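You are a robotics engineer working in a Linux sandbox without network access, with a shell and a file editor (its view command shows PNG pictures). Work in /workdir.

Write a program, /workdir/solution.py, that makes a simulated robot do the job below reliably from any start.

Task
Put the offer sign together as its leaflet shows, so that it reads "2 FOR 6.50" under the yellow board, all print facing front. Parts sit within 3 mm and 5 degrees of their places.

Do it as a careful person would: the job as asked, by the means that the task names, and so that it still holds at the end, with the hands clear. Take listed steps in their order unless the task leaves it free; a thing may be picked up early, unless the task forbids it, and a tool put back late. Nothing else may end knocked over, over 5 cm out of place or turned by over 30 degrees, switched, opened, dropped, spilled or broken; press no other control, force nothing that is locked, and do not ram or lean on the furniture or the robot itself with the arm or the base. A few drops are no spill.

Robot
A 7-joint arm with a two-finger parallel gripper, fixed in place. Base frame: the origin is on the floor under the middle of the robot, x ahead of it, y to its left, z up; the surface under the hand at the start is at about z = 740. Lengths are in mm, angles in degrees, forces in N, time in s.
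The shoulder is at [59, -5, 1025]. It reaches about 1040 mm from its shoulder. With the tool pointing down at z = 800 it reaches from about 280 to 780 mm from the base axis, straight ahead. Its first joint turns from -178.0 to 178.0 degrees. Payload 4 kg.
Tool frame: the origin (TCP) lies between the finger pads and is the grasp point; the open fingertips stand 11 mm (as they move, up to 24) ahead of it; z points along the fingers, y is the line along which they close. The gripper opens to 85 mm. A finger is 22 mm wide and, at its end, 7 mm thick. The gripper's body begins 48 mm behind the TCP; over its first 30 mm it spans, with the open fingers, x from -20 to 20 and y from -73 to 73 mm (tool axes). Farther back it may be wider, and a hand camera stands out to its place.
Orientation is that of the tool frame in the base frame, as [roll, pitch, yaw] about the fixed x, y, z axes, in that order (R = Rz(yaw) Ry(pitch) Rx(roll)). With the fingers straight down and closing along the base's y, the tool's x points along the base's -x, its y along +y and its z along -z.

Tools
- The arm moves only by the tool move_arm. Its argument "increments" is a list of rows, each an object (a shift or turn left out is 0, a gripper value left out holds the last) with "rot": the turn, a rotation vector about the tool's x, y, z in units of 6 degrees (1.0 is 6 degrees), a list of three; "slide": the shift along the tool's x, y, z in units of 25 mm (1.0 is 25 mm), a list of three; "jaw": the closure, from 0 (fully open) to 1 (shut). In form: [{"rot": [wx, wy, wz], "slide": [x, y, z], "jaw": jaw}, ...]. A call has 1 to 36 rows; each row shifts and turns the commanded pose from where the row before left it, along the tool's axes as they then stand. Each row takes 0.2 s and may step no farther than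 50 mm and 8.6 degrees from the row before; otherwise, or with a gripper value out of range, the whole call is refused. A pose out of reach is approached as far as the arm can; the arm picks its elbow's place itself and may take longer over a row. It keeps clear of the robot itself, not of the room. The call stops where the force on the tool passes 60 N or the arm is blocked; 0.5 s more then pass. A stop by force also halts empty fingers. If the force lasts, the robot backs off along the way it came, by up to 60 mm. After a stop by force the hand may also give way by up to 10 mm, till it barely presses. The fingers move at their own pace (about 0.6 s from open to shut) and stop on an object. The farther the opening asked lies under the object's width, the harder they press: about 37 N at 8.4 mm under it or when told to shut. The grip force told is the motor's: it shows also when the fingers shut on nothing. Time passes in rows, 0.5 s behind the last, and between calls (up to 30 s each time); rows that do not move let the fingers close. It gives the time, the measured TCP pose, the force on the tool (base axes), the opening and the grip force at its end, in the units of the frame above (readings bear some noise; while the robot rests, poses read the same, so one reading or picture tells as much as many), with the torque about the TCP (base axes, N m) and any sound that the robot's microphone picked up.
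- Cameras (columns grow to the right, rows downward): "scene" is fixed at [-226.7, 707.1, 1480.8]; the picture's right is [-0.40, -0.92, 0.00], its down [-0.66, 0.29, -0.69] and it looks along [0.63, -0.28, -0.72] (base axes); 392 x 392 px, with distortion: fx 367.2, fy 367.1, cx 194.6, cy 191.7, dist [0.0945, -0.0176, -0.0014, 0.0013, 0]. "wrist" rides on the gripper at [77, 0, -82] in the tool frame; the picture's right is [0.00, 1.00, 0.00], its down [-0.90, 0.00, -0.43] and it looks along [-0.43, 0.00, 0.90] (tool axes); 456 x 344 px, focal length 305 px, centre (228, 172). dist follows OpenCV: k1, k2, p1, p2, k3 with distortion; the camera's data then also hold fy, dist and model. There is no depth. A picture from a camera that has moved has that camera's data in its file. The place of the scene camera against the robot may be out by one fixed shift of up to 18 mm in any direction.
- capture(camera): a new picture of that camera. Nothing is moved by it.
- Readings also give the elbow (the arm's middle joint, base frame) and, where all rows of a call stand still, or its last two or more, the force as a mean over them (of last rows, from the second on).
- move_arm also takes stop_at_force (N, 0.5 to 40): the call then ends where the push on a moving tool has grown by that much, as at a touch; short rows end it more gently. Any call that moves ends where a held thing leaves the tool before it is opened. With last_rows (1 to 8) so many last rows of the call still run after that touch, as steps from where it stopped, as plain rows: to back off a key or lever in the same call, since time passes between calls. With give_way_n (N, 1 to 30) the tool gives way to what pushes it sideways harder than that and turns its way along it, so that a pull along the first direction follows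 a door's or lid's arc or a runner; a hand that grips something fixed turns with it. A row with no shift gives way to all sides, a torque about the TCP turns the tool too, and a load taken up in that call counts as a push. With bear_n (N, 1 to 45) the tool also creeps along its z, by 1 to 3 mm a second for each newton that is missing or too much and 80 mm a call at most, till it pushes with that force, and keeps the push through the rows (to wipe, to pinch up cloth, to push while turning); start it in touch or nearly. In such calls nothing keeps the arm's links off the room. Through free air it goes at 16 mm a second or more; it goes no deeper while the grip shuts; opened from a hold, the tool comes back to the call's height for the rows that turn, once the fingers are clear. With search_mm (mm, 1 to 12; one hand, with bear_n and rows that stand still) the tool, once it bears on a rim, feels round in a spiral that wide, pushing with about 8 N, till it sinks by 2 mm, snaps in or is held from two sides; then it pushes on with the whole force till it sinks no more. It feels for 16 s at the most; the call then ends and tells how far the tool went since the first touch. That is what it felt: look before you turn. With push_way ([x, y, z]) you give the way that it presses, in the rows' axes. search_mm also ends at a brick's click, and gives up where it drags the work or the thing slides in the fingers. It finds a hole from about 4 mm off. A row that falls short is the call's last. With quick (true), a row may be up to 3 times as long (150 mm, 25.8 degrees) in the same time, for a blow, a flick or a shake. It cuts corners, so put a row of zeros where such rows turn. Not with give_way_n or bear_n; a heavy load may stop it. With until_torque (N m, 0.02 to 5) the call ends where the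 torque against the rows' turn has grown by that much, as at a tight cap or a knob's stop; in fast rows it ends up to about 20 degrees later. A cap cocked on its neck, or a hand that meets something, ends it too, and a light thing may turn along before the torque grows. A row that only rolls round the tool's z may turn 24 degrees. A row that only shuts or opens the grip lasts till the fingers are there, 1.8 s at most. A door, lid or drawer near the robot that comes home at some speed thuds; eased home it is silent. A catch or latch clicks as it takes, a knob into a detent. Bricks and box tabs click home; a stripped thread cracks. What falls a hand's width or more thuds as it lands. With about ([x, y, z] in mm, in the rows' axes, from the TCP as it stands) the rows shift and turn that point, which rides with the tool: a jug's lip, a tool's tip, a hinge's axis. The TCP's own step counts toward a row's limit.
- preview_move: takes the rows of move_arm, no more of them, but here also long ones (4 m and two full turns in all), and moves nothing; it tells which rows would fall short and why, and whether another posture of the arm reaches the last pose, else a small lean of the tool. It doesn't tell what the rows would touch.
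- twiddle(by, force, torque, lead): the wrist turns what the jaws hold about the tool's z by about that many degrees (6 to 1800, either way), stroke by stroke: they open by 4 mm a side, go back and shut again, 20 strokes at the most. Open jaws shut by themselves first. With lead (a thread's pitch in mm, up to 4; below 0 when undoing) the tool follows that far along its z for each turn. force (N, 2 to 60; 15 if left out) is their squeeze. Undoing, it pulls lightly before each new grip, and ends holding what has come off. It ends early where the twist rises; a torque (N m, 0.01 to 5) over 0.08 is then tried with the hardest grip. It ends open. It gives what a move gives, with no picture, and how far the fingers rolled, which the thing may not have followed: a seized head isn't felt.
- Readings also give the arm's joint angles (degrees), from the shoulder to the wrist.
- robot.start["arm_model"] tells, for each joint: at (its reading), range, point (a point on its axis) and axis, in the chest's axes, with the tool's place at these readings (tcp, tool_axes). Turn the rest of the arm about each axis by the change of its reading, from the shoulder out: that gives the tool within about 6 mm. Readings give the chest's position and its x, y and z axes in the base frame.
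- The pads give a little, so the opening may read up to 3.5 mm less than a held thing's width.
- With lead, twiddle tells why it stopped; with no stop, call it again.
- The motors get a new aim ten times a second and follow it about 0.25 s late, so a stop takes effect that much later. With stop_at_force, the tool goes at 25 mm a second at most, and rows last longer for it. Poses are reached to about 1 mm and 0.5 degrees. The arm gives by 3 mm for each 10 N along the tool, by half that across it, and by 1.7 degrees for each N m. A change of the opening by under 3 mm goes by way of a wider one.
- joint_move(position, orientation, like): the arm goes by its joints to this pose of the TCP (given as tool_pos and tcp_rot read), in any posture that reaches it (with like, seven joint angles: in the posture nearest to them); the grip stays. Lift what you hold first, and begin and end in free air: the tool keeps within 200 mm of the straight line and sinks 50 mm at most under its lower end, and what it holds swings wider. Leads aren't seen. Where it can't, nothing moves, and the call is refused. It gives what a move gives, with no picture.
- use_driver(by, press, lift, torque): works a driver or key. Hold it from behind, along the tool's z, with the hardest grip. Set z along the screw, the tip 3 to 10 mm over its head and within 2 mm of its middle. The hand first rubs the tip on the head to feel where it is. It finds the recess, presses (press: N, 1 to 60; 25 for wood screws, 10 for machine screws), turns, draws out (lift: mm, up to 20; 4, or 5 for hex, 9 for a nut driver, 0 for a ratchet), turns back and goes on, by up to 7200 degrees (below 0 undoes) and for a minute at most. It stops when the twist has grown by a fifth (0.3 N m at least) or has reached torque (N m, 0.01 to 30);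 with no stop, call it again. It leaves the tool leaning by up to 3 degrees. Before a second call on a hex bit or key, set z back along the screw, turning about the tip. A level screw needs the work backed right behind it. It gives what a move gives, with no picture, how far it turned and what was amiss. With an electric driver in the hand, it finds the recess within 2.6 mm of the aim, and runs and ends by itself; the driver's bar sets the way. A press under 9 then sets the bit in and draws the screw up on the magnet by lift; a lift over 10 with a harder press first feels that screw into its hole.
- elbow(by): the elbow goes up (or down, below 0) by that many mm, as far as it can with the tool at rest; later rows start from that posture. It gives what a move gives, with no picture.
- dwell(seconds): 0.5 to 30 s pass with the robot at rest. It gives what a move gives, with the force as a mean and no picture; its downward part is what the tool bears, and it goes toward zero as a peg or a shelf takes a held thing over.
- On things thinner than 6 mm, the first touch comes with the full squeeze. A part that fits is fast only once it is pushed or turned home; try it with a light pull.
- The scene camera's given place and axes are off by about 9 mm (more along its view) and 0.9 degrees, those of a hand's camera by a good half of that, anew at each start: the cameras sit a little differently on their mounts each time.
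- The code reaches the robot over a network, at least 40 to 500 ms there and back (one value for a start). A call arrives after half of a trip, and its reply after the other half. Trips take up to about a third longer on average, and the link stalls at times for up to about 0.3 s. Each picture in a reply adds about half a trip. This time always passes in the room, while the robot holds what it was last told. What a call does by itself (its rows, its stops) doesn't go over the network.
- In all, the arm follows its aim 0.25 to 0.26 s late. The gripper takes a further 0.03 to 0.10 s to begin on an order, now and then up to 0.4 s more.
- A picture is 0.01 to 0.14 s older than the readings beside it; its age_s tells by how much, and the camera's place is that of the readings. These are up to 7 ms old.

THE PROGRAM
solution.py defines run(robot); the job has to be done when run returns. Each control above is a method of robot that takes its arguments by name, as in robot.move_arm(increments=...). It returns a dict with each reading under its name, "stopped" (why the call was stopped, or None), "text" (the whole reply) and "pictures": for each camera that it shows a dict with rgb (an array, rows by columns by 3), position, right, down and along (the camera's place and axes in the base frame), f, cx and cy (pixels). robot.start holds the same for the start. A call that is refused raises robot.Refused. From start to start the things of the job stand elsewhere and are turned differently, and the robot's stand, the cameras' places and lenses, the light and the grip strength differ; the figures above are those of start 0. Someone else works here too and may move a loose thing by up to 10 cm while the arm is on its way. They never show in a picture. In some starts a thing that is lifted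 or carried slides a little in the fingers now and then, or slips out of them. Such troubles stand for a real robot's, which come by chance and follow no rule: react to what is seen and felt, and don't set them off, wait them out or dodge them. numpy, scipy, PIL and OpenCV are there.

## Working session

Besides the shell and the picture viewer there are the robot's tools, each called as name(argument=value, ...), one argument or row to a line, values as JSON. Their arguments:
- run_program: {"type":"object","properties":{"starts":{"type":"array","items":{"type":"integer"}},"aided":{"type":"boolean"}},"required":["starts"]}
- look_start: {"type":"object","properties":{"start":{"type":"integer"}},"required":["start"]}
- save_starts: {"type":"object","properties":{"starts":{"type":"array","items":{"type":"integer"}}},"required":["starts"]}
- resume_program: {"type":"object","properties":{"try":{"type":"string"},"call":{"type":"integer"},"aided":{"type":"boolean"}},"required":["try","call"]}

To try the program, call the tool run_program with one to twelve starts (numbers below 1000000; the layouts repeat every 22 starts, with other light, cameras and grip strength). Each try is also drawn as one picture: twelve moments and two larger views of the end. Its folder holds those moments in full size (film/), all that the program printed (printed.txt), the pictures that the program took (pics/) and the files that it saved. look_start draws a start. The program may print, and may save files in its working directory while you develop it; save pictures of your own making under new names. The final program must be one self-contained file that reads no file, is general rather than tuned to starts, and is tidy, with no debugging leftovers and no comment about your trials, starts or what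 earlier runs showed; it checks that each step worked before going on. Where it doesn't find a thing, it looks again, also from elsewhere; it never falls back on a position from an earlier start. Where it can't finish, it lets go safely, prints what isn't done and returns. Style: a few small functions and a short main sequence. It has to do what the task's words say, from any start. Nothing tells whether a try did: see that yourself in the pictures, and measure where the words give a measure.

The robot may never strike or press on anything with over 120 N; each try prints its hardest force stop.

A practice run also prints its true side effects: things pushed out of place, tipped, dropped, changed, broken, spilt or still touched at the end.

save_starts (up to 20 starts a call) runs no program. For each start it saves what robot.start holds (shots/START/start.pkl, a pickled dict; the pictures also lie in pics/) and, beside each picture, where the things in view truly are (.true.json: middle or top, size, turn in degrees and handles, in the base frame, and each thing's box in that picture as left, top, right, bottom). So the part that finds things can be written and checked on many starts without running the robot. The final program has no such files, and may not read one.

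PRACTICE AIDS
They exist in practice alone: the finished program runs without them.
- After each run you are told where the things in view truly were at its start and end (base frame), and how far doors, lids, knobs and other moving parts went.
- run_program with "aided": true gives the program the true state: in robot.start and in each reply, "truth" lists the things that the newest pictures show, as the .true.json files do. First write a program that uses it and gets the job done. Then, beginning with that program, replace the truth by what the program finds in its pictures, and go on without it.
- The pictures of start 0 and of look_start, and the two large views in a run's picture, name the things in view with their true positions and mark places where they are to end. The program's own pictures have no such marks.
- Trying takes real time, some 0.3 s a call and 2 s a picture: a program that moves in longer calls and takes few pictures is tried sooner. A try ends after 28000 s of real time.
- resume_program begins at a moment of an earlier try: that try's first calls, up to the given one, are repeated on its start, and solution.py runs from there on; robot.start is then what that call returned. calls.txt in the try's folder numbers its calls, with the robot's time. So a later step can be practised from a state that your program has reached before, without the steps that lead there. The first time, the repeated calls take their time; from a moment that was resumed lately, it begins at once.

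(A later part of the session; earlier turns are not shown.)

```bash
cd /workdir && cat src/6_job.py
```

```text
# ---------------------------------------------------------------- finding the next part

def placed(bench, step):
    """The step's part as it is to end."""
    return Thing(step.shape, bench.the(bench.sign).T @ step.place if step.mates else step.place)


def inspect(bench, thing):
    """Measure a standing block or end piece from close by, if need be from two sides, and read its print."""
    shapes, others = BLOCKS if thing.shape in BLOCKS else [END], bench.around(thing)
    for side in bearing(-thing.T[:, 1]) + np.array([0, 160]):
        view = bench.look_at(thing.centre, side + np.array([-20, 20, -45, 45]), (35, 25, 17, 0, -20), 220)
        seen = explain(view, shapes, view.project(thing.centre), others)
        seen.score = view.support(seen, others) * coloured([view], seen)
        if seen.score > SURE:
            seen = seen if thing.shape is END else read_block(view, seen)
            break
    if seen.score < SURE and thing.score > CERTAIN and not bench.fresh:
        raise Trouble(f"the {thing.shape.name} is not where it was")
    bench.update(thing, seen)
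    return seen


def locate_block(bench, step):
    unread = [t for t in bench.all(*BLOCKS) if t.text in (None, step.name)]
    for block in sorted(unread, key=lambda t: (not t.text, t.shape is not step.shape, bearing(t.centre))):
        for _ in range(2):
            block = block if block.text else inspect(bench, block)
        if block.text == step.name:
            return block


def locate_end(bench, step):
    for end in bench.all(END):
        end = inspect(bench, end)
        if end.score > SURE:
            return end


def track_post(view, post, span, others):
    """Measure a standing post, and which way its groove faces."""
    seen = best(track(view, post.turned(spin(yaw)), span, others, post.T @ up(15)) for yaw in range(0, 360, 90))
    return read_post([view], seen)


def locate_post(bench, step):
    rack = bench.the(RACK)
    side = bearing(rack.centre - bench.arm.shoulder)
    view = bench.look_at(rack.centre + (0, 0, 50), side + np.array([150, -150]), away=250)
    rack = bench.measure(view, rack, flat(5, 3))
    posts = [track_post(view, post.moved(rack.T), (0.6, 0.6, 0, 2, 2, 4), [rack]) for post in POSTS_IN_RACK]
    bench.things = bench.around(*bench.all(POST)) + [post for post in posts if post.score > SURE]
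    return next(iter(bench.all(POST)), None)


def locate_board(bench, step):
    full = bench.the(FULL_STAND)
    view = bench.look_at(full.centre, [bench.near_side(full)], away=330)
    full = bench.measure(view, full, flat(5, 2))
    stand = Thing(STAND, full.T)
    board = track(view, BOARD_IN_STAND.moved(full.T), (5, 0.5, 0, 2, 0, 0.3), [stand], full.T @ up(14))
    board = read_board(view, board)
    bench.update(full, stand, board)
    return board


def look_at_place(bench, step):
    """Two pictures of the part's place. The row of blocks has play, so the foot is also measured by itself."""
    sign, part, size, views = bench.the(bench.sign), placed(bench, step), step.shape.size.max(), []
    for side, slant, least in (bench.near_side(sign), 35, 1.65 * size), (bearing(sign.T[:, 0]), 15, 0):
        sides = side + np.array([0, 25, -25, 180])
        views.append(bench.look_at(part.centre, sides, (slant, slant - 10), max(190 + size / 2, least)))
    sign = bench.measure(views[1], sign, flat(8, 2), part.T, [part])
    if step.shape in (*BLOCKS, BOARD):
        others = [*bench.around(sign), *[t.moved(sign.T) for t in bench.seated[1:]], placed(bench, step)]
        sign.T = fit(Thing(FOOT, sign.T), views, part.T, flat(2, 1), others, (4, 3, 2)).T
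    return views


def ways_to_sit(step):
    """Poses in the joint: home or short of it; also a block outside its groove, a post turned, the board cocked."""
    ways = [up(z) for z in range(0, step.depth - 12, 4)]
    if step.shape is POST:
        return [T @ spin(yaw) for T in [*ways, pose((-2, 0, 0)), pose((2, 0, 0))] for yaw in range(0, 360, 90)]
    if step.shape is BOARD:
        return ways + [pose((-tilt * abs(tilt) / 24, 0, step.depth - 2 * abs(tilt)), (0, tilt, 0))
                       for tilt in np.r_[-21:-3, 4:22]]
    return ways + [pose((x, 0, z)) for x, z in product(range(-2, 20, 2), (0, 5))]


def locate_in_joint(bench, step):
    """The part, if it is seen wholly or partly in its joint."""
    views, place = look_at_place(bench, step), placed(bench, step).T
    part = best(fit(Thing(step.shape, place @ T), views, place @ pose(step.shape.centre), (2, 1, 2, 1, 1, 1),
                    bench.things, (4, 3, 2)) for T in ways_to_sit(step))
    if part.score > SURE:
        read = {BOARD: partial(read_board, views[0]), POST: partial(read_post, views)}.get(step.shape)
        bench.things.append(read(part) if read else part)
        return bench.things[-1]


def read_fallen(bench, views, part):
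    """Tell a fallen part's front from its back. A board that topples keeps its ends where they were."""
    views = sorted(views, key=lambda view: abs(facing(view, part)))
    if part.shape is BOARD:
        swapped = bench.left and part.T[:, 0] @ bench.left.T[:, 0] < 0
        return read_board(views[-1], part.turned(spin(180)) if swapped else part, DOWN)
    for view in views if part.shape in BLOCKS else ():
        part = read_block(view, part)
    return part


def doubtful(bench, shape):
    """Things noted as standing on the table that might really be the fallen part."""
    return [t for t in bench.all(*DOVETAILED) if t.shape.name == shape.name and not t.text
            and (t.score < CERTAIN or all(norm(t.centre - old.centre) > 8 for old in bench.before))]


def surroundings(bench, shape):
    """All other things, the sign as its single parts."""
    sign = bench.the(bench.sign)
    parts = [part.moved(sign.T) for part in [Thing(PLATE, pose()), *bench.seated]]
    return bench.around(sign, *doubtful(bench, shape)) + parts


def masks_of(views, shape, others):
    """Colour masks for a part that may lie behind the other things, or on those of another colour."""
    alike = [t for t in others if t.shape.colours[0] in shape.colours or t.shape is LEAFLET]
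    tall = [t for t in others if t.shape not in (PLATE, RACK, STAND)]
    return {view: np.maximum(colour_mask(view, shape, alike), colour_mask(view, shape, alike + tall)) for view in views}


def examine(bench, step, spot):
    """The part, however it lies, if pictures from four sides show it near this spot."""
    shape, others, side = step.shape, surroundings(bench, step.shape), bearing(spot - bench.arm.shoulder)
    views = [bench.look_at(spot, [side + turn], (35, 25, 12, 0), 190 + 0.7 * shape.size.max())
             for turn in (-135, -45, 45, 135)]
    part = read_fallen(bench, views, explain_fallen(masks_of(views, shape, others), shape, spot, others))
    right = part.text == step.name if part.text or shape in BLOCKS and part.upright else True
    if right and part.score > SURE and overlap(part, others) < 0.25 and (shape is POST or coloured(views, part)):
        same = [t for t in doubtful(bench, shape) if distance(t.centre[None], part.solids) < 10]
        bench.things = bench.around(*same) + [part]
        return part


def locate_fallen(bench, step):
    masks = masks_of(bench.views, step.shape, surroundings(bench, step.shape))
    for spot in patches(masks, step.shape, (bench.left or placed(bench, step)).centre)[:3]:
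        part = examine(bench, step, spot)
        if part:
            return part


def locate(bench, step):
    ways = [locate_fallen, step.locate] if bench.left else [step.locate, locate_fallen]
    for way in [locate_in_joint] + ways if bench.left and step.mates else ways:
        part = way(bench, step)
        if part:
            return part
    raise Trouble(f'the part "{step.name}" is not to be found')


# ---------------------------------------------------------------- handling

Grasp = namedtuple("Grasp", "T width cost")
Approach = namedtuple("Approach", "cost T opening")
Way = namedtuple("Way", "cost action")
BACK = up(-55)
SKEWS = list(product((0, -11, 11), (0, -15, 15, -30, 30), (0, -20, 20)))
ROLLS = [(0, roll, 0) for roll in (0, -9, 9, -15, 15, -30, 30)]  # A thin part squares itself between the pads.
SIDES = [spin(180), pose(), spin(90), spin(270), pose(turn=(90, 0, 0)), pose(turn=(-90, 0, 0))]


@lru_cache(None)
def grasps(shape):
    """Tool poses in the part's axes. The first is from its top, with the camera over its tongue."""
    points = {POST: [(0, 0, z) for z in (81, 50, 95, 15)], BOARD: [(x, 0, 54) for x in (0, -45, 45, -90, 90)]}
    points, found = points.get(shape, [(0, 0, 26)]), []
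    for point, side, lean, depth in product(points, SIDES, [*range(0, 360, 15), -9, 9], (6, 1, -3)):
        across = abs(side[:3, 1]) > 0.5
        width = TENON if point[2] < 20 else shape.size[across][0]
        if shape.size[across] < OPEN and depth + shape.size.min() / 2 > max(2, abs(point[0]) / 20):
            tips = pose(np.where(across, shape.centre, point)) @ side @ DOWN @ pose(turn=(0, lean, 0)) @ up(depth)
            T = tips @ up(-fingertip(width))
            if distance(shape.points, hand_at(T, width).solids[4:]).min() > 0:
                found.append(Grasp(T, width, 1 + (6 - depth) / 10 + 0.3 * (not across[1]) + points.index(point) / 3))
    return found


def approach(bench, part, where, grasp, askew=False, lift=40):
    """The easiest way to this grasp with the part at that pose; its cost is infinite where there is none."""
    ways, pivot = [Approach(np.inf, None, None)], up(fingertip(grasp.width) - 12)
    for shift, roll, yaw in SKEWS if askew else ROLLS if grasp.width < 5 else SKEWS[:1]:
        T, skew = where @ grasp.T, abs(roll) + abs(yaw)
        if shift or skew:
            T = pose(shift * T[:3, 0] * (1, 1, 0)) @ T @ pivot @ pose(turn=(roll, 0, yaw)) @ inv(pivot)
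        span = grasp.width + 0.55 * skew
        if T[2, 2] > -0.45 or span > OPEN - 5:
            continue
        height = min(hand_at(T, span).height, hand_at(T, span + 9).height)
        if height > 0.1 and all(map(bench.arm.reaches, (T, T @ BACK, up(lift) @ T))):
            gap = bench.clearance([hand_at(on_way, span + 9) for on_way in (T, T @ up(-28), up(lift) @ T)], part)
            cost = grasp.cost + 6 * (1 + T[2, 2]) + (abs(shift) + skew) / 10 + ramp(gap, 12, 0) + ramp(height, 2, 0)
            ways += [Approach(cost, T, span + (9 if skew else np.clip(6 + gap, 9, 18)))] * int(gap > 1.5)
    return min(ways, key=lambda way: way.cost)


def free_spots(bench, part):
    """A few roomy, bare places well inside the table."""
    others = np.vstack([thing.points[:, :2] for thing in bench.things if thing is not part])
    patch = np.mgrid[-4:5, -4:5, :1].reshape(3, -1).T
    patch = patch[norm(patch, axis=1) < 4.2] * (part.shape.size.max() / 8 + 2)
    rated, spots = [], []
    for turn, radius in product(range(-45, 46, 3), range(400, 661, 20)):
        spot = bench.outward(bench.ahead + turn, radius)[:3, 3]
        margin, room = bench.margin(spot), norm(others - spot[:2], axis=1).min()
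        bare, seen = np.sum([[sample(mask, view.project(spot + patch)[None]).sum()
                              for mask in (view.masks["table"], view.free)] for view in bench.views], 0)
        if margin > 25 and bare > 0.8 * seen and room > patch.max() + 5:
            rated.append((min(room, 100) + min(margin, 60) / 2 - norm(spot - part.centre) / 20, tuple(spot)))
    for _, spot in sorted(rated, reverse=True):
        if all(norm(other - spot) > 70 for other in spots):
            spots.append(np.array(spot))
    return spots[:4]


def attitudes(shape):
    """The turns with which the shape stands firmly, and those with which it lies."""
    lying = [(90, 0, 0), (-90, 0, 0), (0, 90, 0), (0, -90, 0)]
    return ([(0, 0, 0)], lying[:3]) if shape in DOVETAILED else ([], lying if shape is POST else lying[:2])


def rests(bench, part, turns):
    """Poses of the part on the table, tipped by each of these turns. The board lies overhanging the rack."""
    turns = [spin(yaw) @ pose(turn=turn) for turn, yaw in product(turns, range(0, 360, 30))]
    if part.shape is not BOARD:
        return [on_table(part.shape, spot, turn).T for spot, turn in product(free_spots(bench, part), turns)]
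    boards = [on_table(BOARD, turn[:3, 2] * (RACK.size / 2 - 10), turn).moved(rack.T @ up(RACK.size[2] - TABLE))
              for rack, turn in product(bench.all(RACK), turns)]
    return [board.T for board in boards if bench.clearance([board], part, *bench.all(RACK, STAND)) > 10]


def easiest_rest(bench, part, grasp):
    """Where to let go of the part, held with this grasp."""
    ways = [approach(bench, part, goal, grasp) for goal in rests(bench, part, sum(attitudes(part.shape), []))]
    if all(way.cost == np.inf for way in ways):
        raise Trouble(f"there is no room to put the {part.shape.name} down")
    return min(ways, key=lambda way: way.cost).T @ inv(grasp.T)


def way_in(bench, step, part, grasp):
    """The easiest way to put the part in its place with this grasp. If that leaves it turned, it is taken again."""
    ways = [Way(np.inf, None)]
    if part.shape not in DOVETAILED or grasp is grasps(part.shape)[0] or not step.mates:
        for yaw in {POST: (0, 90, -90, 180), BOARD: (0, 180)}.get(part.shape, [0]):
            turned = step._replace(place=step.place @ spin(yaw))
            goal = placed(bench, turned).T
            cost = approach(bench, part, goal, grasp, lift=step.depth + HOVER).cost + 4 * bool(yaw)
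            action = partial(insert, bench, turned) if step.mates else partial(set_aside, bench, step, goal)
            ways.append(Way(cost, action))
    return min(ways, key=lambda way: way.cost)


def plan(bench, step, part, first):
    """Given the first cost of each grasp: which one to take, and whether to set the part in or down with it."""
    shape, stops = part.shape, []
    ways = [way_in(bench, step, part, grasp) for grasp in grasps(shape)]
    for turns in [], *attitudes(shape):
        for goal in rests(bench, part, turns) if turns else ():
            stops.append((goal, np.array([approach(bench, part, goal, grasp).cost for grasp in grasps(shape)])))
        for goal, costs in stops * 2:
            onward = min(costs + [way.cost for way in ways]) + norm(goal - part.T, axis=0) @ (0.1, 0, 0, 0.002)
            ways = [way if way.cost <= cost else Way(cost, partial(set_aside, bench, step, goal))
                    for way, cost in zip(ways, costs + onward)]
        total = np.add(first, [way.cost for way in ways])
        if total.min() < np.inf:
            return total.argmin(), ways[total.argmin()].action
    raise Trouble(f"the {shape.name} cannot be handled where it is")


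def pick(bench, part, grasp, way):
    """Grip the part, after a last look. For the thin edge of a lying board the fingertips go right to the table."""
    arm, aim = bench.arm, inv(part.T) @ way.T
    arm.grip(way.opening)
    bench.travel(way.T @ BACK)
    span = (0, 3, 0, 0, 0, 0.3) if part.shape is BOARD and part.upright else flat(3, 3)
< truncated lines 288-303 >
... 30), range(0, 360, 45)):
        along = spin(heading + turn)[:3, 0]
        along[2] = max(-along @ normal / normal[2], 0)
        path = [pose(along * way) for way in range(0, length + 1, 15)]
        end = part.moved(path[-2])
        end = settled(end) if bench.clearance([settled(end)], part) > 0 else end
        if bench.margin(end.centre) > 10 and bench.clearance([part.moved(shift) for shift in path], part) > -3:
            if any(approach(bench, part, end.T, grasp).cost < np.inf for grasp in grasps(part.shape)):
                yield path


def shortest_drag(bench, part):
    """A pose of the shut fingers just over the part, and the shift by which they are to drag it."""
    level, _, steep = np.argsort(abs(part.T[2, :3]))
    normal, heading = part.T[:3, steep] * np.sign(part.T[2, steep]), bearing(part.T[:, level])
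    top = pose(part.centre + normal * part.shape.size[steep] / 2) @ up(5)
    for path in drags(bench, part, normal, heading):
        for roll, yaw in product((0, -20, 20), range(0, 360, 45)):
            T = top @ spin(heading + yaw) @ DOWN @ pose(turn=(roll, 0, 0)) @ up(-fingertip(0))
            poses = [T @ BACK, *path @ T, path[-1] @ T @ BACK]
            if all(map(bench.arm.reaches, poses)) and bench.clearance([hand_at(P, 0) for P in poses], part) > 3:
                return T, path[-1][:3, 3] * (1, 1, 0)
    raise Trouble(f"the fingers cannot get at the {part.shape.name}")


def drag_free(bench, step, part):
    """Press on a wedged part and drag it out of its corner. Returns it as it then lies."""
    arm, (start, shift) = bench.arm, shortest_drag(bench, part)
    arm.grip(0)
    bench.travel(start @ BACK)
    arm.go(up(8) @ start, step=10, stop_at_force=4)
    arm.move(up(-10) @ start, step=1.2, stop_at_force=3)
    arm.move(pose(shift) @ arm.aim, step=3, bear_n=6)
    arm.go(arm.aim @ BACK, step=10)
    bench.left = part.moved(pose(shift))
    bench.update(part)
    return examine(bench, step, bench.left.centre)


def take(bench, step, part):
    """Pick the part up and return what to do with it. One that is hemmed in is taken askew, or else dragged free."""
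    choice = grasps(part.shape)
    ways = [approach(bench, part, part.T, grasp) for grasp in choice]
    if min(way.cost for way in ways) < np.inf:
        index, action = plan(bench, step, part, [way.cost for way in ways])
    else:
        ways = [approach(bench, part, part.T, grasp, askew=True) for grasp in choice]
        index = np.argmin([way.cost for way in ways])
        if ways[index].cost == np.inf:
            return partial(drag_free, bench, step, part)
        action = partial(set_aside, bench, step, easiest_rest(bench, part, choice[index]))
    pick(bench, part, choice[index], ways[index])
    bench.arm.go(up(40) @ bench.arm.aim, stop_at_force=15)
    return action


def look_in_hand(bench):
    """Take a picture, and measure from it how the part now sits in the fingers."""
    if not bench.holding():
        raise Trouble("the part has slipped out of the fingers")
    view, tool, part = bench.snap(), bench.arm.tool, bench.held[0]
    if part.shape is not BOARD:
        seen = track(view, part.moved(tool), (10, 0.3, 16, 0.2, 6, 0.2), frame=tool)
        bench.held = [seen.moved(inv(tool)) if seen.score > 0.3 else part]
    return view


def release(bench):
    arm, width = bench.arm, bench.grasp.width
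    bench.left = bench.held.pop().moved(arm.tool)
    arm.grip(width + np.clip(6 + bench.clearance([hand_at(arm.tool, width + 9)]), 9, 18))
    arm.go(arm.aim @ BACK, step=10)


def set_down(bench, goal, leeway):
    """Lower the held part till it touches, and let go if that is within leeway of the goal."""
    bench.travel(up(35) @ goal @ bench.grasp.T)
    look_in_hand(bench)
    bench.arm.move(up(-4) @ goal @ inv(bench.held[0].T), step=2, stop_at_force=3)
    if (bench.arm.tool @ bench.held[0].T - goal)[2, 3] > leeway:
        raise Trouble("something is in the way on the table")
    release(bench)


def set_aside(bench, step, goal):
    """Put the held part down for a new grasp. Returns it if it lies; standing, it is found like any other."""
    set_down(bench, goal, leeway=40 if step.shape is BOARD else 14)
    if not bench.left.upright:
        return examine(bench, step, bench.left.centre)
    bench.parked.append(replace(bench.left, T=goal))
    bench.things, bench.left = bench.things + bench.parked[-1:], None


# ---------------------------------------------------------------- assembly

Step = namedtuple("Step", "name shape locate place mates depth")
WORDING = ("2", "FOR", "6.", "5", "0")
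HOVER = 20
Dabbing = namedtuple("Dabbing", "play spread heights force tries")
DABBING = {END: Dabbing(0.5, 0.35, (4, -12), 4, 14), POST: Dabbing(0, 0.8, (4, -12), 4, 14),
           BOARD: Dabbing(0, 0.6, (4, -3, -8, -20), 2.5, 9)}


def leaflet_steps():
    """place is on the foot, mates are the parts that take this one, depth is how far it slides in."""
    x = -102.6
    for index, name in enumerate((*WORDING, "end piece")):
        shape = SHAPE_OF.get(name, END)
        half = shape.solids[..., 0].max()
        yield Step(name, shape, locate_end if shape is END else locate_block, pose((x + half, 0, 12)), [index], 50)
        x += 2 * half + 0.3
    yield Step("left post", POST, locate_post, pose((-118.9, 0, 32)), [0], 30)
    yield Step("right post", POST, locate_post, pose((118.9, 0, 32), (0, 0, 180)), [6], 30)
    yield Step("board", BOARD, locate_board, up(74), [7, 8], 63)


def sight_joint(bench, step):
    """With the part over its joint: its seat on the foot, and its seat in its mates as they now stand."""
    aside = pose((70, 50, 0)) if step.shape is BOARD else pose()
    over = up(step.depth + HOVER) @ placed(bench, step).T @ inv(bench.held[0].T)
    over = min(over @ aside, over @ DOWN @ aside @ DOWN, key=lambda T: norm(bench.arm.wrist(T)))
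    bench.travel(bench.arm.raised(over, 0))
    view = look_in_hand(bench)
    sign = bench.measure(view, bench.the(bench.sign), flat(4, 1.5), placed(bench, step).T)
    parts, shifts = [part.moved(sign.T) for part in bench.seated], []
    span = 3.5 if step.shape is POST else 0.5, 0.5, 0, 0, 0, 0
    for mate in [parts[index] for index in step.mates]:
        others = bench.around(sign) + [part for part in parts if part is not mate] + [Thing(PLATE, sign.T)]
        shifts.append(track(view, mate, span, others, sign.T).centre - mate.centre)
    place, shift, along = placed(bench, step).T, np.mean(shifts, axis=0), sign.T[:3, 0]
    return pose(along * (shift @ along - bench.slack)) @ place, pose(shift) @ place


def on_track(arm, shape, mouth, seat):
    """A block that misses its groove is pushed along the row; a board that does is pushed aside and twisted."""
    if shape is BOARD:
        return abs(seat[:3, 1] @ arm.reply["ft_force"]) < 2 and abs(arm.reply["ft_torque"][2]) < 0.12
    return shape is POST or (arm.tool - mouth)[:, 3] @ seat[:, 0] < 1.7


def caught(arm, shape, seat):
    """Whether one end of the board rests on its post: a torque that no push along the board explains."""
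    torque, push = seat[:3, 1] @ arm.reply["ft_torque"], seat[:3, 0] @ arm.reply["ft_force"]
    return shape is BOARD and min(abs(torque), abs(torque + 0.07 * push)) > 0.11


def enter(bench, step):
    """Dab the held part on its joint, in a widening spiral, till it goes in. Returns its seat if it does."""
    arm, shape, way = bench.arm, step.shape, DABBING.get(step.shape, DABBING[END])
    for count in range(way.tries):
        seat, joint = sight_joint(bench, step)
        x, y = spin(137.5 * count)[:2, 0] * np.sqrt(count) * way.spread
        mouth = joint @ pose((x + way.play, y, step.depth)) @ inv(bench.held[0].T)
        arm.go(up(HOVER - 2) @ mouth, step=10)
        if all(arm.move(up(z) @ mouth, step=3 if z > 0 else 1.2, stop_at_force=way.force)
               and not caught(arm, shape, seat) for z in way.heights):
            if on_track(arm, shape, mouth, seat):
                return seat
        elif shape is BOARD:  # The torque tells which end sticks out farther than was thought.
            off = seat[:3, 0] * np.clip(-20 * seat[:3, 1] @ arm.reply["ft_torque"], -3, 3)
            bench.held = [bench.held[0].moved(pose(off @ mouth[:3, :3]))]
        arm.go(up(HOVER) @ mouth, step=4)


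def insert(bench, step):
    """Slide the held part home, wiggling it if it catches, and let go. Returns the part as it is then seen."""
    def at(*offset):
        return seat @ pose(offset) @ inv(bench.held[0].T)

    arm, seat = bench.arm, enter(bench, step)
    if seat is None and step.shape is BOARD:  # The camera cannot measure the board in the hand, so it is taken anew.
        return set_aside(bench, step, easiest_rest(bench, bench.held[0].moved(arm.tool), bench.grasp))
    if seat is None:
        raise Trouble(f"the {step.shape.name} does not enter its joint")
    for z in (33, 25, 17, 9) if step.shape is BOARD else [9]:
        arm.move(at(0, 0, z), step=4, stop_at_force=10)
        if step.shape is BOARD and abs(seat[:3, 1] @ arm.reply["ft_torque"]) > 0.13:  # An end rubs: give way.
            seat = seat @ pose((np.clip(seat[:3, 0] @ arm.reply["ft_force"], -2, 2), 0, 0))
    arm.move(at(0, 0, -6), step=1.2, stop_at_force=8)
    for width in (2, 3):
        short = (arm.tool - at(0, 0, 0))[2, 3]
        if short > 2.5:
            wiggle = [at(x * width, y * width, short - 2.5) for x, y in ((0, 0), (-0.3, 1), (-0.6, -1), (0, 0))]
            arm.move(*wiggle, at(0, 0, -6), step=0.8, stop_at_force=12)
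    release(bench)
    part = locate_in_joint(bench, step)
    return centre_board(bench, step, part) if part and step.shape is BOARD else part


def centre_board(bench, step, board):
    """The board has play between the posts: if it sits to one side, slide it to the middle."""
    along = board.T[:3, 0]
    shift = along * ((placed(bench, step).centre - board.centre) @ along)
    if norm(shift) < 1.4 or not in_place(bench, step, board.moved(pose(shift))):
        return board
    pick(bench, board, bench.grasp, Approach(0, board.T @ bench.grasp.T, 20))
    for goal in [pose(shift) @ bench.arm.tool] * 2:  # The second move makes up for what the first fell short.
        bench.arm.move(goal, step=1, stop_at_force=6)
    release(bench)
    return locate_in_joint(bench, step)


def straighten_post(bench):
    """The board can lever the right post outward. Eases it back if it leans, and returns whether it did."""
    arm, sign = bench.arm, bench.the(bench.sign)
    *parts, home = [part.moved(sign.T) for part in bench.seated]
    view = bench.look_at(home.centre, bench.near_side(sign) + np.array([0, 25, -25, 180]), (35, 25), 240)
    post = track(view, home, (2.5, 0.5, 0, 0, 6, 0), bench.around(sign) + parts, home.T @ up(-20))
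    back = home.T @ inv(post.T)
    if post.score < SURE or norm(post.centre - home.centre) < 2 or norm(turn_of(back)) < 1.5:
        return False
    way = min((approach(bench, sign, post.T, grasp) for grasp in grasps(POST)), key=lambda way: way.cost)
    if way.cost == np.inf:
        raise Trouble("the fingers cannot get at the leaning post")
    arm.grip(way.opening)
    bench.travel(way.T @ BACK)
    arm.go(way.T, stop_at_force=4)
    arm.grip(0)
    arm.move(up(-1) @ back @ arm.aim, step=1, stop_at_force=10)
    arm.grip(way.opening)
    arm.go(arm.aim @ BACK, step=10)
    return True


def in_place(bench, step, part):
    """A spare need only stand as it did, or where someone else has put it."""
    place = placed(bench, step)
    shift, turn = norm(part.centre - place.centre), norm(turn_of(inv(place.T) @ part.T))
    if step.mates:
        return shift < 3 and turn < 5
    return part.upright and (turn < 22 if shift < 40 else all(norm(part.centre - t.centre) > 20 for t in bench.parked))


def bring(bench, step):
    """Handle the step's part till it is seen in its place."""
    part = None
    if bench.held:
        first = [0 if grasp is bench.grasp else np.inf for grasp in grasps(step.shape)]
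        part = plan(bench, step, bench.held[0].moved(bench.arm.tool), first)[1]()
    for _ in range(6):
        part = part or locate(bench, step)
        done = in_place(bench, step, part)
        if step.shape is BOARD and bench.left and (done or not part.upright) and straighten_post(bench):
            bench.things, part = bench.around(part), None
        elif done:
            bench.grasp = bench.left = None
            return part
        else:
            part = take(bench, step, part)()
    raise Trouble(f"the {step.shape.name} does not stay in its place")


def set_in(bench, step):
    """Bring the part into its joint; from then on it belongs to the sign."""
    part, sign = bring(bench, step), bench.the(bench.sign)
    bench.slack = (part.centre - placed(bench, step).centre) @ sign.T[:3, 0] * (step.shape in BLOCKS)
    bench.seated.append(Thing(step.shape, step.place))
    bench.sign = joined(PLATE, *bench.seated)
    bench.things = bench.around(sign, part) + [Thing(bench.sign, sign.T)]


def note_spares(bench):
    """Steps that stand the unused blocks back as they are now, should a falling part knock them over."""
    steps = [Step(text, SHAPE_OF[text], locate_block, None, [], 0) for text in SHAPE_OF if text not in WORDING]
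    found = [(step, locate_block(bench, step)) for step in steps]
    return [step._replace(place=block.T) for step, block in found if block]


def back_off(bench):
    if not bench.holding():
        bench.arm.grip(bench.arm.opening + 10)
    bench.arm.move(bench.arm.raised(bench.arm.aim, max(bench.arm.aim[2, 3], TABLE + 150)), stop_at_force=15)


def persist(bench, action, *arguments):
    """Do the action; where it goes wrong, look at the table again, from other places, and retry."""
    for bench.swing in (0, 6, -12, 18, 24, 30):
        try:
            if bench.swing or not bench.things:
                back_off(bench)
                bench.survey()
            return action(bench, *arguments)
        except (Trouble, bench.robot.Refused) as trouble:
            print(f"Setback: {trouble}.")
            last = trouble
    raise Trouble(last)


def withdraw(bench):
    """Put down whatever is still held, and take the hand clear."""
    if bench.holding():
        set_down(bench, easiest_rest(bench, bench.held[0].moved(bench.arm.tool), bench.grasp), leeway=40)
    bench.travel(bench.overview(bench.ahead))


def run(robot):
    bench, steps = Bench(robot), list(leaflet_steps())
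    try:
        persist(bench, Bench.calibrate)
        steps += persist(bench, note_spares)
        while steps:
            persist(bench, set_in if steps[0].mates else bring, steps[0])
            steps.pop(0)
    except Trouble as trouble:
        undone = [step.name for step in steps if step.mates] or [f"spare {steps[0].name}"]
        print(f"Not in place: {undone}. Reason: {trouble}.")
    try:
        persist(bench, withdraw)
    except Trouble as trouble:
        print(f"The hand is not clear: {trouble}.")
```

```bash
cd /workdir && cat dev/stuck.py; cat dev/dbg.py; ls runs | tail -30
```

```text
import sys,pickle,glob; sys.path.insert(0,'/workdir')
from solution import *
import solution as S
np.set_printoptions(precision=2,suppress=True)
KN={(s.name,len(s.solids),round(s.size[0])):s for s in (*DOVETAILED,POST,BOARD,RACK,STAND,LEAFLET)}
def unp(p):
    sh=KN.get((p[0],len(p[2]),round(np.ptp(p[2][...,0])))) or Shape(p[0],' '.join(p[1]),p[2],p[3])
    return Thing(sh,p[4],p[5],p[6])
class R: start=pickle.load(open('/workdir/shots/0/start.pkl','rb'))
def load(run,k=-1):
    b=Bench(R); f=sorted(glob.glob('/workdir/runs/%s/fallen*.pkl'%run))[k]
    ns,part,spot,o=pickle.load(open(f,'rb')); d=pickle.load(open('/workdir/runs/%s/v%03d.pkl'%(run,ns[-1]),'rb'))
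    first=[unp(t) for t in pickle.load(open('/workdir/runs/%s/v026.pkl'%run,'rb'))['things']]
    b.area=[t.points[:,:2] for t in first if t.score>CERTAIN]; b.ahead=d['ahead']
    part=unp(part); b.things=[unp(t) for t in d['things'] if t[0]!='stand']+[Thing(STAND,t.T) for t in first if t.shape.name=='stand']+[part]
    return b,part
def why(b,part,where,gs):
    from collections import Counter; c=Counter()
    for g in gs:
        T=where@g.T
        if T[2,2]>-0.45: continue
        k='w%.0f '%g.width
        if hand_at(T,g.width).height<=0.1: c[k+'low']+=1
        elif not all(map(b.arm.reaches,(T,T@BACK,up(40)@T))): c[k+'reach']+=1
        else: c[k+'gap %s'%(b.clearance([hand_at(T,g.width+9)],part)>1.5)]+=1
    return dict(c)
if __name__=='__main__':
  for run in sys.argv[1:]:
    b,part=load(run); gs=grasps(BOARD)+level_grasps(part)
    print(run,part.centre,part.T[2,:3],len(gs),why(b,part,part.T,gs),min(approach(b,part,part.T,g,True).cost for g in gs))
    print('  clearance',[(t.shape.name,round(b.clearance([part],*[u for u in b.things if u is not t]),1)) for t in b.things if t is not part],'margin',b.margin(part.centre))
    try: T,s=shortest_drag(b,part); print('  push',T[:3,3],s)
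    except Trouble as e: print('  ',e)


# ================================================================ development only
import pickle as _pk, time as _tm
np.set_printoptions(precision=2, suppress=True, linewidth=200)
_LOG = open('log.txt', 'w') if __name__ != 'solution' else None
def _p(*a): print(*a, file=_LOG, flush=True)
_S = dict(n=0, bench=None, log=[])
def _nm(t): return (t.text or t.shape.name + ('%d' % (t.shape.size[0] - 5) if t.shape.name == 'block' else ''))
def _d(T): return '%s %s' % (T[:3, 3].round(1), turn_of(T).round(1))
def _pack(t): return (t.shape.name, t.shape.colours, t.shape.solids, t.shape.step, t.T.copy(), t.score, t.text)
def _wrap(owner, name, after=None, before=None):
    f = owner[name] if isinstance(owner, dict) else getattr(owner, name)
    def g(*a, **k):
        if before: before(*a, **k)
        r = f(*a, **k)
        if after: after(r, *a, **k)
        return r
    if isinstance(owner, dict): owner[name] = g
    else: setattr(owner, name, g)
def _snap(self):
    r = self.robot.capture(camera="wrist"); _S['n'] += 1
    d = {**self.arm.reply, **r, 'mount': self.mount, 'tint': self.tint, 'things': [_pack(t) for t in self.things], 'held': [_pack(t.moved(self.arm.tool)) for t in self.held], 'ahead': self.ahead}
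    _pk.dump(d, open('v%03d.pkl' % _S['n'], 'wb'))
    v = View(r["pictures"]["wrist"], self.arm.opening, self.mount, self.tint); v.n = _S['n']
    _p('  [pic %d call %d t=%.0f]' % (_S['n'], _S.get('calls', 0), self.arm.reply['clock']), 'q', np.array(self.arm.reply['joint angles']).round())
    return v
Bench.snap = _snap
def _moved(r, self, *goals, **k):
    e = inv(goals[-1]) @ self.tool
    if not r or k.get('stop_at_force') or norm(e[:3, 3]) > 4:
        _p('  move', r, k, 'err', _d(e), 'F', self.reply['ft_force'], 'Tq', self.reply['ft_torque'], 'w', self.reply['gripper_width'], (self.reply['stopped'] or '').replace('the force on the tool changed by as much as was asked','touch').split('; the comm')[0], 'call', _S.get('calls'))
    if not r and self.cramped: _p('  CRAMPED', np.round(self.reply['joint angles']), [l for l in self.reply['text'].split('\n') if 'reach' in l])
_wrap(Arm, 'move', _moved)
_wrap(Bench, 'survey', lambda r, s, *a, **k: _p('SURVEY', '; '.join('%s %s %.0f %.2f' % (_nm(t), t.centre.round()[:2], bearing(t.T[:, 0]), t.score) for t in s.things)))
_wrap(globals(), 'fit_mount', lambda r, v, *a, **k: _p('MOUNT', _d(r[1]), 'score %.2f' % r[0].score, 'foot', _d(r[0].T)))
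def _fitlog(tag):
    def f(r, view, thing, *a, **k):
        if _S.get('quiet'): return
        v = view[0] if isinstance(view, list) else view
        _S['log'].append((v.n, tag, _pack(r)))
        _p('   ', tag, _nm(r), '%.2f' % r.score, _d(inv(thing.T) @ r.T) if isinstance(thing, Thing) and tag in ('track', 'mate') else _d(r.T))
    return f
for _n in ('track', 'explain', 'read_block', 'read_board'): _wrap(globals(), _n, _fitlog(_n))
for _n in ('find', 'fit_mount'): _wrap(globals(), _n, lambda *a, **k: _S.update(quiet=False), lambda *a, **k: _S.update(quiet=True))
_wrap(globals(), 'bring', lambda r, b, s: (_p('DONE', s.name), _S.update(done=_S['calls'])), lambda b, s: (_S.update(step=s), _p('STEP', s.name, 'call', _S['calls'])))
_wrap(Bench, 'calibrate', lambda r, b: _p('MOUNT2', _d(b.mount)))
_wrap(globals(), 'plan', lambda r, b, s, t, f: _p('  PLAN', _nm(t), _d(t.T), 'w%.0f c%.1f ->' % (grasps(t.shape)[r[0]].width, f[r[0]]), r[1].func.__qualname__, _d(r[1].args[2]) if len(r[1].args) > 2 else 'joint %.0f' % bearing(r[1].args[1].place[:, 0])))
def _picked(r, b, t, g, w):
    _p('  PICKED', _nm(t), 'grasp', _d(g.T), 'skew', _d(inv(t.T @ g.T) @ w.T), 'w', b.arm.opening, b.arm.reply['grasp_force'])
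    if _S['step'].name in _DROPS: _DROPS.remove(_S['step'].name); _S['drop'] = True
_wrap(globals(), 'pick', _picked)
_wrap(globals(), 'sight_joint', lambda r, b, s: _p('    shift', (inv(b.the(b.sign).T @ s.place) @ r[1])[:3, 3], 'slack %.1f' % b.slack))
_wrap(globals(), 'release', before=lambda b: _p('  SEAT', _d(inv(b.the(b.sign).T @ _S['step'].place) @ b.arm.tool @ b.held[0].T)) if b.all(b.sign) and _S['step'].mates else 0)
_wrap(globals(), 'locate_in_joint', lambda r, b, s: _p('  CHECK', s.name, '%.2f %s' % (r.score, _d(pose(-s.shape.centre) @ inv(b.the(b.sign).T @ s.place) @ r.T @ pose(s.shape.centre))) if r else 'absent'))
_wrap(globals(), 'patches', lambda r, m, s, n: _p('  PATCHES near', n.round(), r[:5].round().tolist()))
def _fallen(r, m, s, spot, o):
    _p('  FALLEN', _nm(r), '%.2f' % r.score, 'pics', [v.n for v in m], r.centre, 'up', r.T[2, :3])
    _S['log'] += [(v.n, 'fallen', _pack(r)) for v in m]
    _pk.dump(([v.n for v in m], _pack(r), spot, [_pack(t) for t in o]), open('fallen%03d.pkl' % _S['n'], 'wb'))
_wrap(globals(), 'explain_fallen', _fallen)
_DROPS = []
_ti = Trouble.__init__
def _tinit(s, *a): _ti(s, *a); _p('TROUBLE', *a, 'call', _S['calls'])
Trouble.__init__ = _tinit
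_KEYS = ('stopped text clock tool_pos tcp_rot ft_force ft_torque gripper_width grasp_force elbow pictures truth').split() + ['joint angles', 'mean force', 'chest position', 'chest axes']
class _Robot:
    def __init__(s, r): s._r = r
    def __getattr__(s, n):
        a = getattr(s._r, n)
        if n in ('start', 'Refused'): return a
        def f(**k):
            _S['calls'] = _S.get('calls', 0) + 1
            if _S['calls'] - _S.get('done', 0) > 330: raise RuntimeError('too many calls')
            if _S.get('drop') and n == 'move_arm' and len(k['increments']) > 6:
                rows = k['increments']; rng = np.random.default_rng(int(abs(rows[3]['slide'][0] + rows[-4]['slide'][2]) * 1e9))
                m = rng.integers(1, len(rows) - 2); rows[m]['jaw'] = max(0, 1 - (_S['w'] + 6) / 85); _S['drop'] = False
                a(increments=rows[:m + 3]); r = a(increments=[{}, {'jaw': 1}, {}]); _S['calls'] += 1
                r['stopped'] = 'INJECTED the held thing left the tool'
            else: r = a(**k)
            _S['w'] = r.get('gripper_width', _S.get('w'))
            if n in ('elbow', 'joint_move'): _p('  ' + n, np.array(r['joint angles']).round(), r['stopped'] or '')
            extra = {x: r[x] for x in r if x not in _KEYS and not x.startswith(('joints allow', 'stops so', 'taken', 'stopped in', 'out of reach'))}
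            if extra: _p('  EXTRA', n, _S['calls'], extra)
            return r
        return f
_run = run
def run(robot):
    t = _tm.process_time()
    try: _run(_Robot(robot))
    except Exception as e:
        import traceback; _p(traceback.format_exc()); print('EXC', repr(e))
    finally:
        _pk.dump(_S['log'], open('fits.pkl', 'wb'))
        import resource; _p('END cpu %.0f pics %d calls %d rss %d' % (_tm.process_time() - t, _S['n'], _S['calls'], resource.getrusage(0).ru_maxrss / 1e3))
_SETS = None
_run2 = run
def run(robot):
    if _SETS:
        k = int(abs(robot.start['pictures']['scene']['position'][0]) * 10) % len(_SETS); _DROPS.extend(_SETS[k]); _p('DROPS', _DROPS)
    _run2(robot)

_insert = insert
def insert(bench, step):
    if step.shape is not BOARD or 'cock' not in _DROPS: return _insert(bench, step)
    _DROPS.remove('cock'); seat, joint = sight_joint(bench, step); _p('INJECTED cock')
    goal = joint @ pose((-10, 0, 37), (0, 14, 0)); H = inv(bench.held[0].T)
    bench.arm.move(goal @ up(75) @ H); bench.arm.move(goal @ H, step=2, stop_at_force=5)
    release(bench)
    return locate_in_joint(bench, step)

_sight = sight_joint
def sight_joint(bench, step):
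    seat, joint = _sight(bench, step)
    if 'out:' + step.name not in _DROPS: return seat, joint
    _DROPS.remove('out:' + step.name); _p('INJECTED outside'); D = pose((7 + 3 * (step.name == '0'), 0, 0))
    return seat @ D, joint @ D

_sight2 = sight_joint
def sight_joint(bench, step):
    seat, joint = _sight2(bench, step)
    for k, x in ('side+', 3), ('side-', -2.6):
        if step.shape is BOARD and k in _DROPS: _DROPS.remove(k); _p('INJECTED', k); seat = seat @ pose((x, 0, 0))
    return seat, joint

_sight3 = sight_joint
def sight_joint(bench, step):
    seat, joint = _sight3(bench, step)
    for k, D in ('missR', pose((-2.5, -2.2, 0), (0, 0, -1.1))), ('missL', pose((-2, -6.5, 0), (0, 0, 1.2))):
        if step.shape is BOARD and k in _DROPS: _DROPS.remove(k); _p('INJECTED', k); joint = joint @ D
    return seat, joint
def _truth(bench):
    _p('  TRUE', [(t['name'][:5], t['centre'], t['yaw'], t['tilt']) for t in bench.robot.capture(camera='scene').get('truth', []) if t['name'][:6] in ('groove', 'offer ', 'end pi', 'sign f')])
def _lean(bench):
    arm = bench.arm; home = bench.seated[-1].moved(bench.the(bench.sign).T); _p('INJECTED lean')
    way = min((approach(bench, bench.the(bench.sign), home.T, g) for g in grasps(POST)), key=lambda w: w.cost)
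    arm.grip(way.opening); bench.travel(way.T @ BACK); arm.go(way.T); arm.grip(0)
    P = home.T @ pose((-10, 0, -8))
    arm.move(P @ pose(turn=(0, -5.5, 0)) @ inv(P) @ arm.aim, step=1, stop_at_force=10)
    arm.grip(way.opening); arm.go(arm.aim @ BACK, step=10); _truth(bench)
_wrap(globals(), 'set_in', lambda r, b, s: _lean(b) if s.name == 'right post' and 'lean' in _DROPS else 0)
_wrap(globals(), 'straighten_post', lambda r, b: (_p('  STRAIGHTEN', r), _truth(b) if r else 0), lambda b: _truth(b))

_wrap(globals(), 'shortest_drag', lambda r, b, t: _p('  PUSH', _d(r[0]), r[1]))

def _offset(r, b, t, g, w):
    for k, x in ('off+', 4.5), ('off-', -4.5), ('far', 30):
        if t.shape is BOARD and k in _DROPS: _DROPS.remove(k); _p('INJECTED', k); b.held[0].T = b.held[0].T @ pose((x, 0, 0))
_wrap(globals(), 'pick', _offset)
044_start610
044_start615
045_start608
046_start608
047_start608
048_start608
049_start608
050_start615
050_start616
050_start617
050_start618
050_start619
050_start620
050_start621
050_start622
050_start623
050_start624
050_start625
050_start626
051_start608
052_start615
052_start618
052_start619
052_start626
052_start627
052_start628
052_start629
052_start630
052_start631
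052_start632
```

```bash
cd /workdir && for r in 619 628 631 627 629; do echo "=== $r"; awk '/STEP board/{f=1} f' runs/052_start$r/log.txt | grep -E "FALLEN|PATCHES|TROUBLE|SURVEY|PLAN|PICKED|PUSH|CHECK" | cut -c1-330 | head -14; done; diff bak/src_045/6_job.py src/6_job.py | grep -n -A14 "def rests" | head -40; grep -n -A10 "^def rests" bak/src_045/6_job.py
```

```text
=== 619
  PLAN board [492.2 530.2 746. ] [ -0.5   0.3 -65.7] w3 c1.0 -> insert joint 0
  PICKED board grasp [-0.  -0.  71.8] [  0. 180.   0.] skew [-0.  0.  0.] [ 0. -0.  0.] w 2.8 15.6
TROUBLE the arm stopped on its way (INJECTED the held thing left the tool) call 303
SURVEY foot [425. 430.] -47 0.85; stand [492. 529.] 115 0.88; leaflet [736. 619.] -44 0.00; rack [668. 382.] 137 0.81; block34 [589. 316.] -40 0.83; block44 [223. 442.] 29 0.57
  CHECK board absent
  PATCHES near [341. 449. 936.] [[301.0, 429.0, 743.0]]
  FALLEN board 0.77 pics [85, 86, 87, 88] [301.22 429.73 752.94] up [-0.    0.95 -0.31]
  PUSH [301.6 430.  783. ] [156.  -89.9  -0. ] [-105.31  181.69    0.  ]
  FALLEN board 0.88 pics [90, 91, 92, 93] [208.11 593.02 741.5 ] up [-0.  1.  0.]
TROUBLE the board cannot be handled where it is call 365
SURVEY foot [425. 430.] -47 0.85; stand [492. 530.] 115 0.88; leaflet [736. 619.] -44 0.00; rack [668. 382.] 137 0.83; block34 [590. 316.] -40 0.83; block44 [210. 458.] 31 0.61
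  CHECK board absent
  PATCHES near [196. 611. 753.] [[201.0, 606.0, 743.0]]
  FALLEN board 0.89 pics [106, 107, 108, 109] [207.9  593.16 741.5 ] up [-0. -1.  0.]
=== 628
  PLAN board [384.9 629.9 746. ] [ -0.5   0.3 -58.9] w3 c1.0 -> insert joint 0
  PICKED board grasp [-0.  -0.  71.8] [  0. 180.   0.] skew [0. 0. 0.] [ 0. -0. -0.] w 2.8 15.8
TROUBLE the arm stopped on its way (INJECTED the held thing left the tool) call 366
SURVEY foot [315. 533.] -46 0.78; stand [385. 629.] 121 0.85; leaflet [537. 750.] -50 0.00; rack [533. 468.] -52 0.82; block34 [483. 351.] -40 0.81; block44 [134. 479.] -39 0.80
  CHECK board absent
  PATCHES near [229. 549. 938.] [[224.0, 509.0, 743.0]]
  FALLEN board 0.85 pics [104, 105, 106, 107] [209.07 526.99 741.5 ] up [-0.  1.  0.]
  PUSH [209.1 527.  771.7] [162.8 -76.8  -0. ] [-29.86   2.89   0.  ]
  FALLEN board 0.85 pics [109, 110, 111, 112] [181.57 531.48 741.5 ] up [ 0. -1. -0.]
TROUBLE the board cannot be handled where it is call 429
SURVEY foot [315. 533.] -46 0.80; stand [385. 629.] 121 0.87; leaflet [535. 739.] -51 0.00; rack [533. 468.] 128 0.83; block34 [483. 351.] -40 0.81; block44 [134. 479.] -39 0.75
  CHECK board absent
  PATCHES near [179. 530. 742.] [[189.0, 520.0, 743.0]]
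  FALLEN board 0.86 pics [125, 126, 127, 128] [181.5  531.34 741.5 ] up [ 0.  1. -0.]
=== 631
  PLAN board [393.4 665.9 746. ] [ -0.6   0.2 -42.4] w3 c2.0 -> insert joint 0
  PICKED board grasp [-0.  -0.  71.8] [  0. 180.   0.] skew [ 0.  -1.8  0.1] [-9.  0.  0.] w 3.1 37.1
TROUBLE the arm stopped on its way (INJECTED the held thing left the tool) call 285
SURVEY foot [257. 534.] 134 0.78; stand [399. 671.] 138 0.83; leaflet [507. 813.] -45 0.00; rack [471. 466.] -70 0.82; block34 [447. 387.] -39 0.84; block44 [122. 535.] -50 0.81
  CHECK board absent
  PATCHES near [370. 620. 954.] [[365.0, 585.0, 743.0]]
  FALLEN board 0.88 pics [82, 83, 84, 85] [331.65 623.11 741.5 ] up [-0. -1. -0.]
  PUSH [331.7 623.1 771.7] [162.7 -77.1  -0. ] [-29.85   2.98   0.  ]
  FALLEN board 0.88 pics [87, 88, 89, 90] [304.05 626.86 741.5 ] up [-0.  1. -0.]
TROUBLE the board cannot be handled where it is call 345
SURVEY foot [257. 534.] 134 0.77; stand [399. 671.] 138 0.88; leaflet [504. 816.] -45 0.00; rack [471. 466.] 110 0.84; block34 [447. 386.] -40 0.84; block44 [121. 535.] -50 0.82
  CHECK board absent
  PATCHES near [302. 626. 742.] [[312.0, 616.0, 743.0]]
  FALLEN board 0.87 pics [103, 104, 105, 106] [303.97 626.91 741.5 ] up [ 0.  1. -0.]
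=== 627
  PLAN board [311.7 665.3 746. ] [ -0.4   0.2 -45.2] w3 c1.1 -> insert joint 0
  PICKED board grasp [ 2.8 -0.  71.6] [  -0. -171.   -0.] skew [-0.  0.  0.] [-0. -0.  0.] w 3.0 25.9
TROUBLE the arm stopped on its way (INJECTED the held thing left the tool) call 299
SURVEY foot [234. 514.] -35 0.79; stand [304. 590.] 135 0.64; leaflet [400. 822.] -49 0.00; rack [489. 473.] 166 0.82; block34 [413. 351.] -41 0.80; block44 [ 87. 500.] -50 0.79
  CHECK board absent
  PATCHES near [255. 609. 923.] [[285.0, 619.0, 743.0]]
  FALLEN board 0.75 pics [83, 84, 85, 86] [282.49 621.72 757.02] up [-0.   -0.93 -0.36]
TROUBLE no stand is in sight call 335
SURVEY foot [233. 515.] -35 0.76; stand [304. 590.] 135 0.64; leaflet [399. 822.] -48 0.00; rack [490. 473.] 166 0.81; block44 [ 87. 500.] -50 0.79; block34 [413. 352.] -40 0.78
  CHECK board absent
  PATCHES near [255. 609. 923.] [[285.0, 619.0, 743.0]]
  FALLEN board 0.72 pics [98, 99, 100, 101] [282.4  621.91 756.97] up [-0.01 -0.93 -0.36]
TROUBLE no stand is in sight call 372
SURVEY foot [233. 515.] -35 0.78; stand [304. 590.] 135 0.64; leaflet [398. 824.] -49 0.00; rack [490. 473.] 166 0.81; block34 [413. 351.] -40 0.79; block44 [ 88. 500.] -50 0.77
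=== 629
  PLAN board [300.6 653.  746. ] [ -0.5   0.2 -41.6] w3 c1.0 -> insert joint 0
  PICKED board grasp [-0.  -0.  71.8] [  0. 180.   0.] skew [0. 0. 0.] [-0.  0.  0.] w 2.9 23.4
TROUBLE the arm stopped on its way (INJECTED the held thing left the tool) call 318
SURVEY foot [236. 521.] -65 0.80; stand [301. 653.] 138 0.00; leaflet [514. 724.] -46 0.00; rack [498. 487.] -35 0.84; block44 [ 86. 500.] -51 0.83; block34 [412. 350.] -40 0.83
  CHECK board absent
  PATCHES near [295. 633. 944.] [[355.0, 678.0, 743.0]]
  FALLEN board 0.74 pics [88, 89, 90, 91] [344.13 691.82 754.65] up [ 0.   -0.95 -0.31]
  PUSH [339.  686.2 783.3] [ 61.6 159.   28. ] [-40.4  -44.36   0.  ]
  FALLEN board 0.80 pics [93, 94, 95, 96] [317.32 651.37 754.94] up [-0.    0.95 -0.32]
  CHECK board absent
  PATCHES near [304. 647. 755.] [[354.0, 682.0, 743.0]]
  FALLEN board 0.75 pics [99, 100, 101, 102] [317.3  651.63 755.11] up [0.   0.95 0.33]
TROUBLE no stand is in sight call 386
SURVEY foot [235. 520.] -64 0.78; stand [301. 653.] 138 0.00; leaflet [508. 725.] -45 0.00; rack [498. 487.] -35 0.83; block44 [ 86. 500.] -51 0.83; block34 [412. 350.] -40 0.81
235:def rests(bench, part, turns):
236-    """Poses of the part on the table, tipped by each of these turns. The board lies overhanging the rack."""
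237-    turns = [spin(yaw) @ pose(turn=turn) for turn, yaw in product(turns, range(0, 360, 30))]
238-    if part.shape is not BOARD:
239-        return [on_table(part.shape, spot, turn).T for spot, turn in product(free_spots(bench, part), turns)]
240-    return [rack.T @ up(RACK.size[2] - TABLE) @ on_table(BOARD, turn[:3, 2] * (RACK.size / 2 - 10), turn).T
241-            for rack, turn in product(bench.all(RACK), turns)]
242-
243-
244-def easiest_rest(bench, part, grasp):
245-    goals = rests(bench, part, sum(attitudes(part.shape), []))
```

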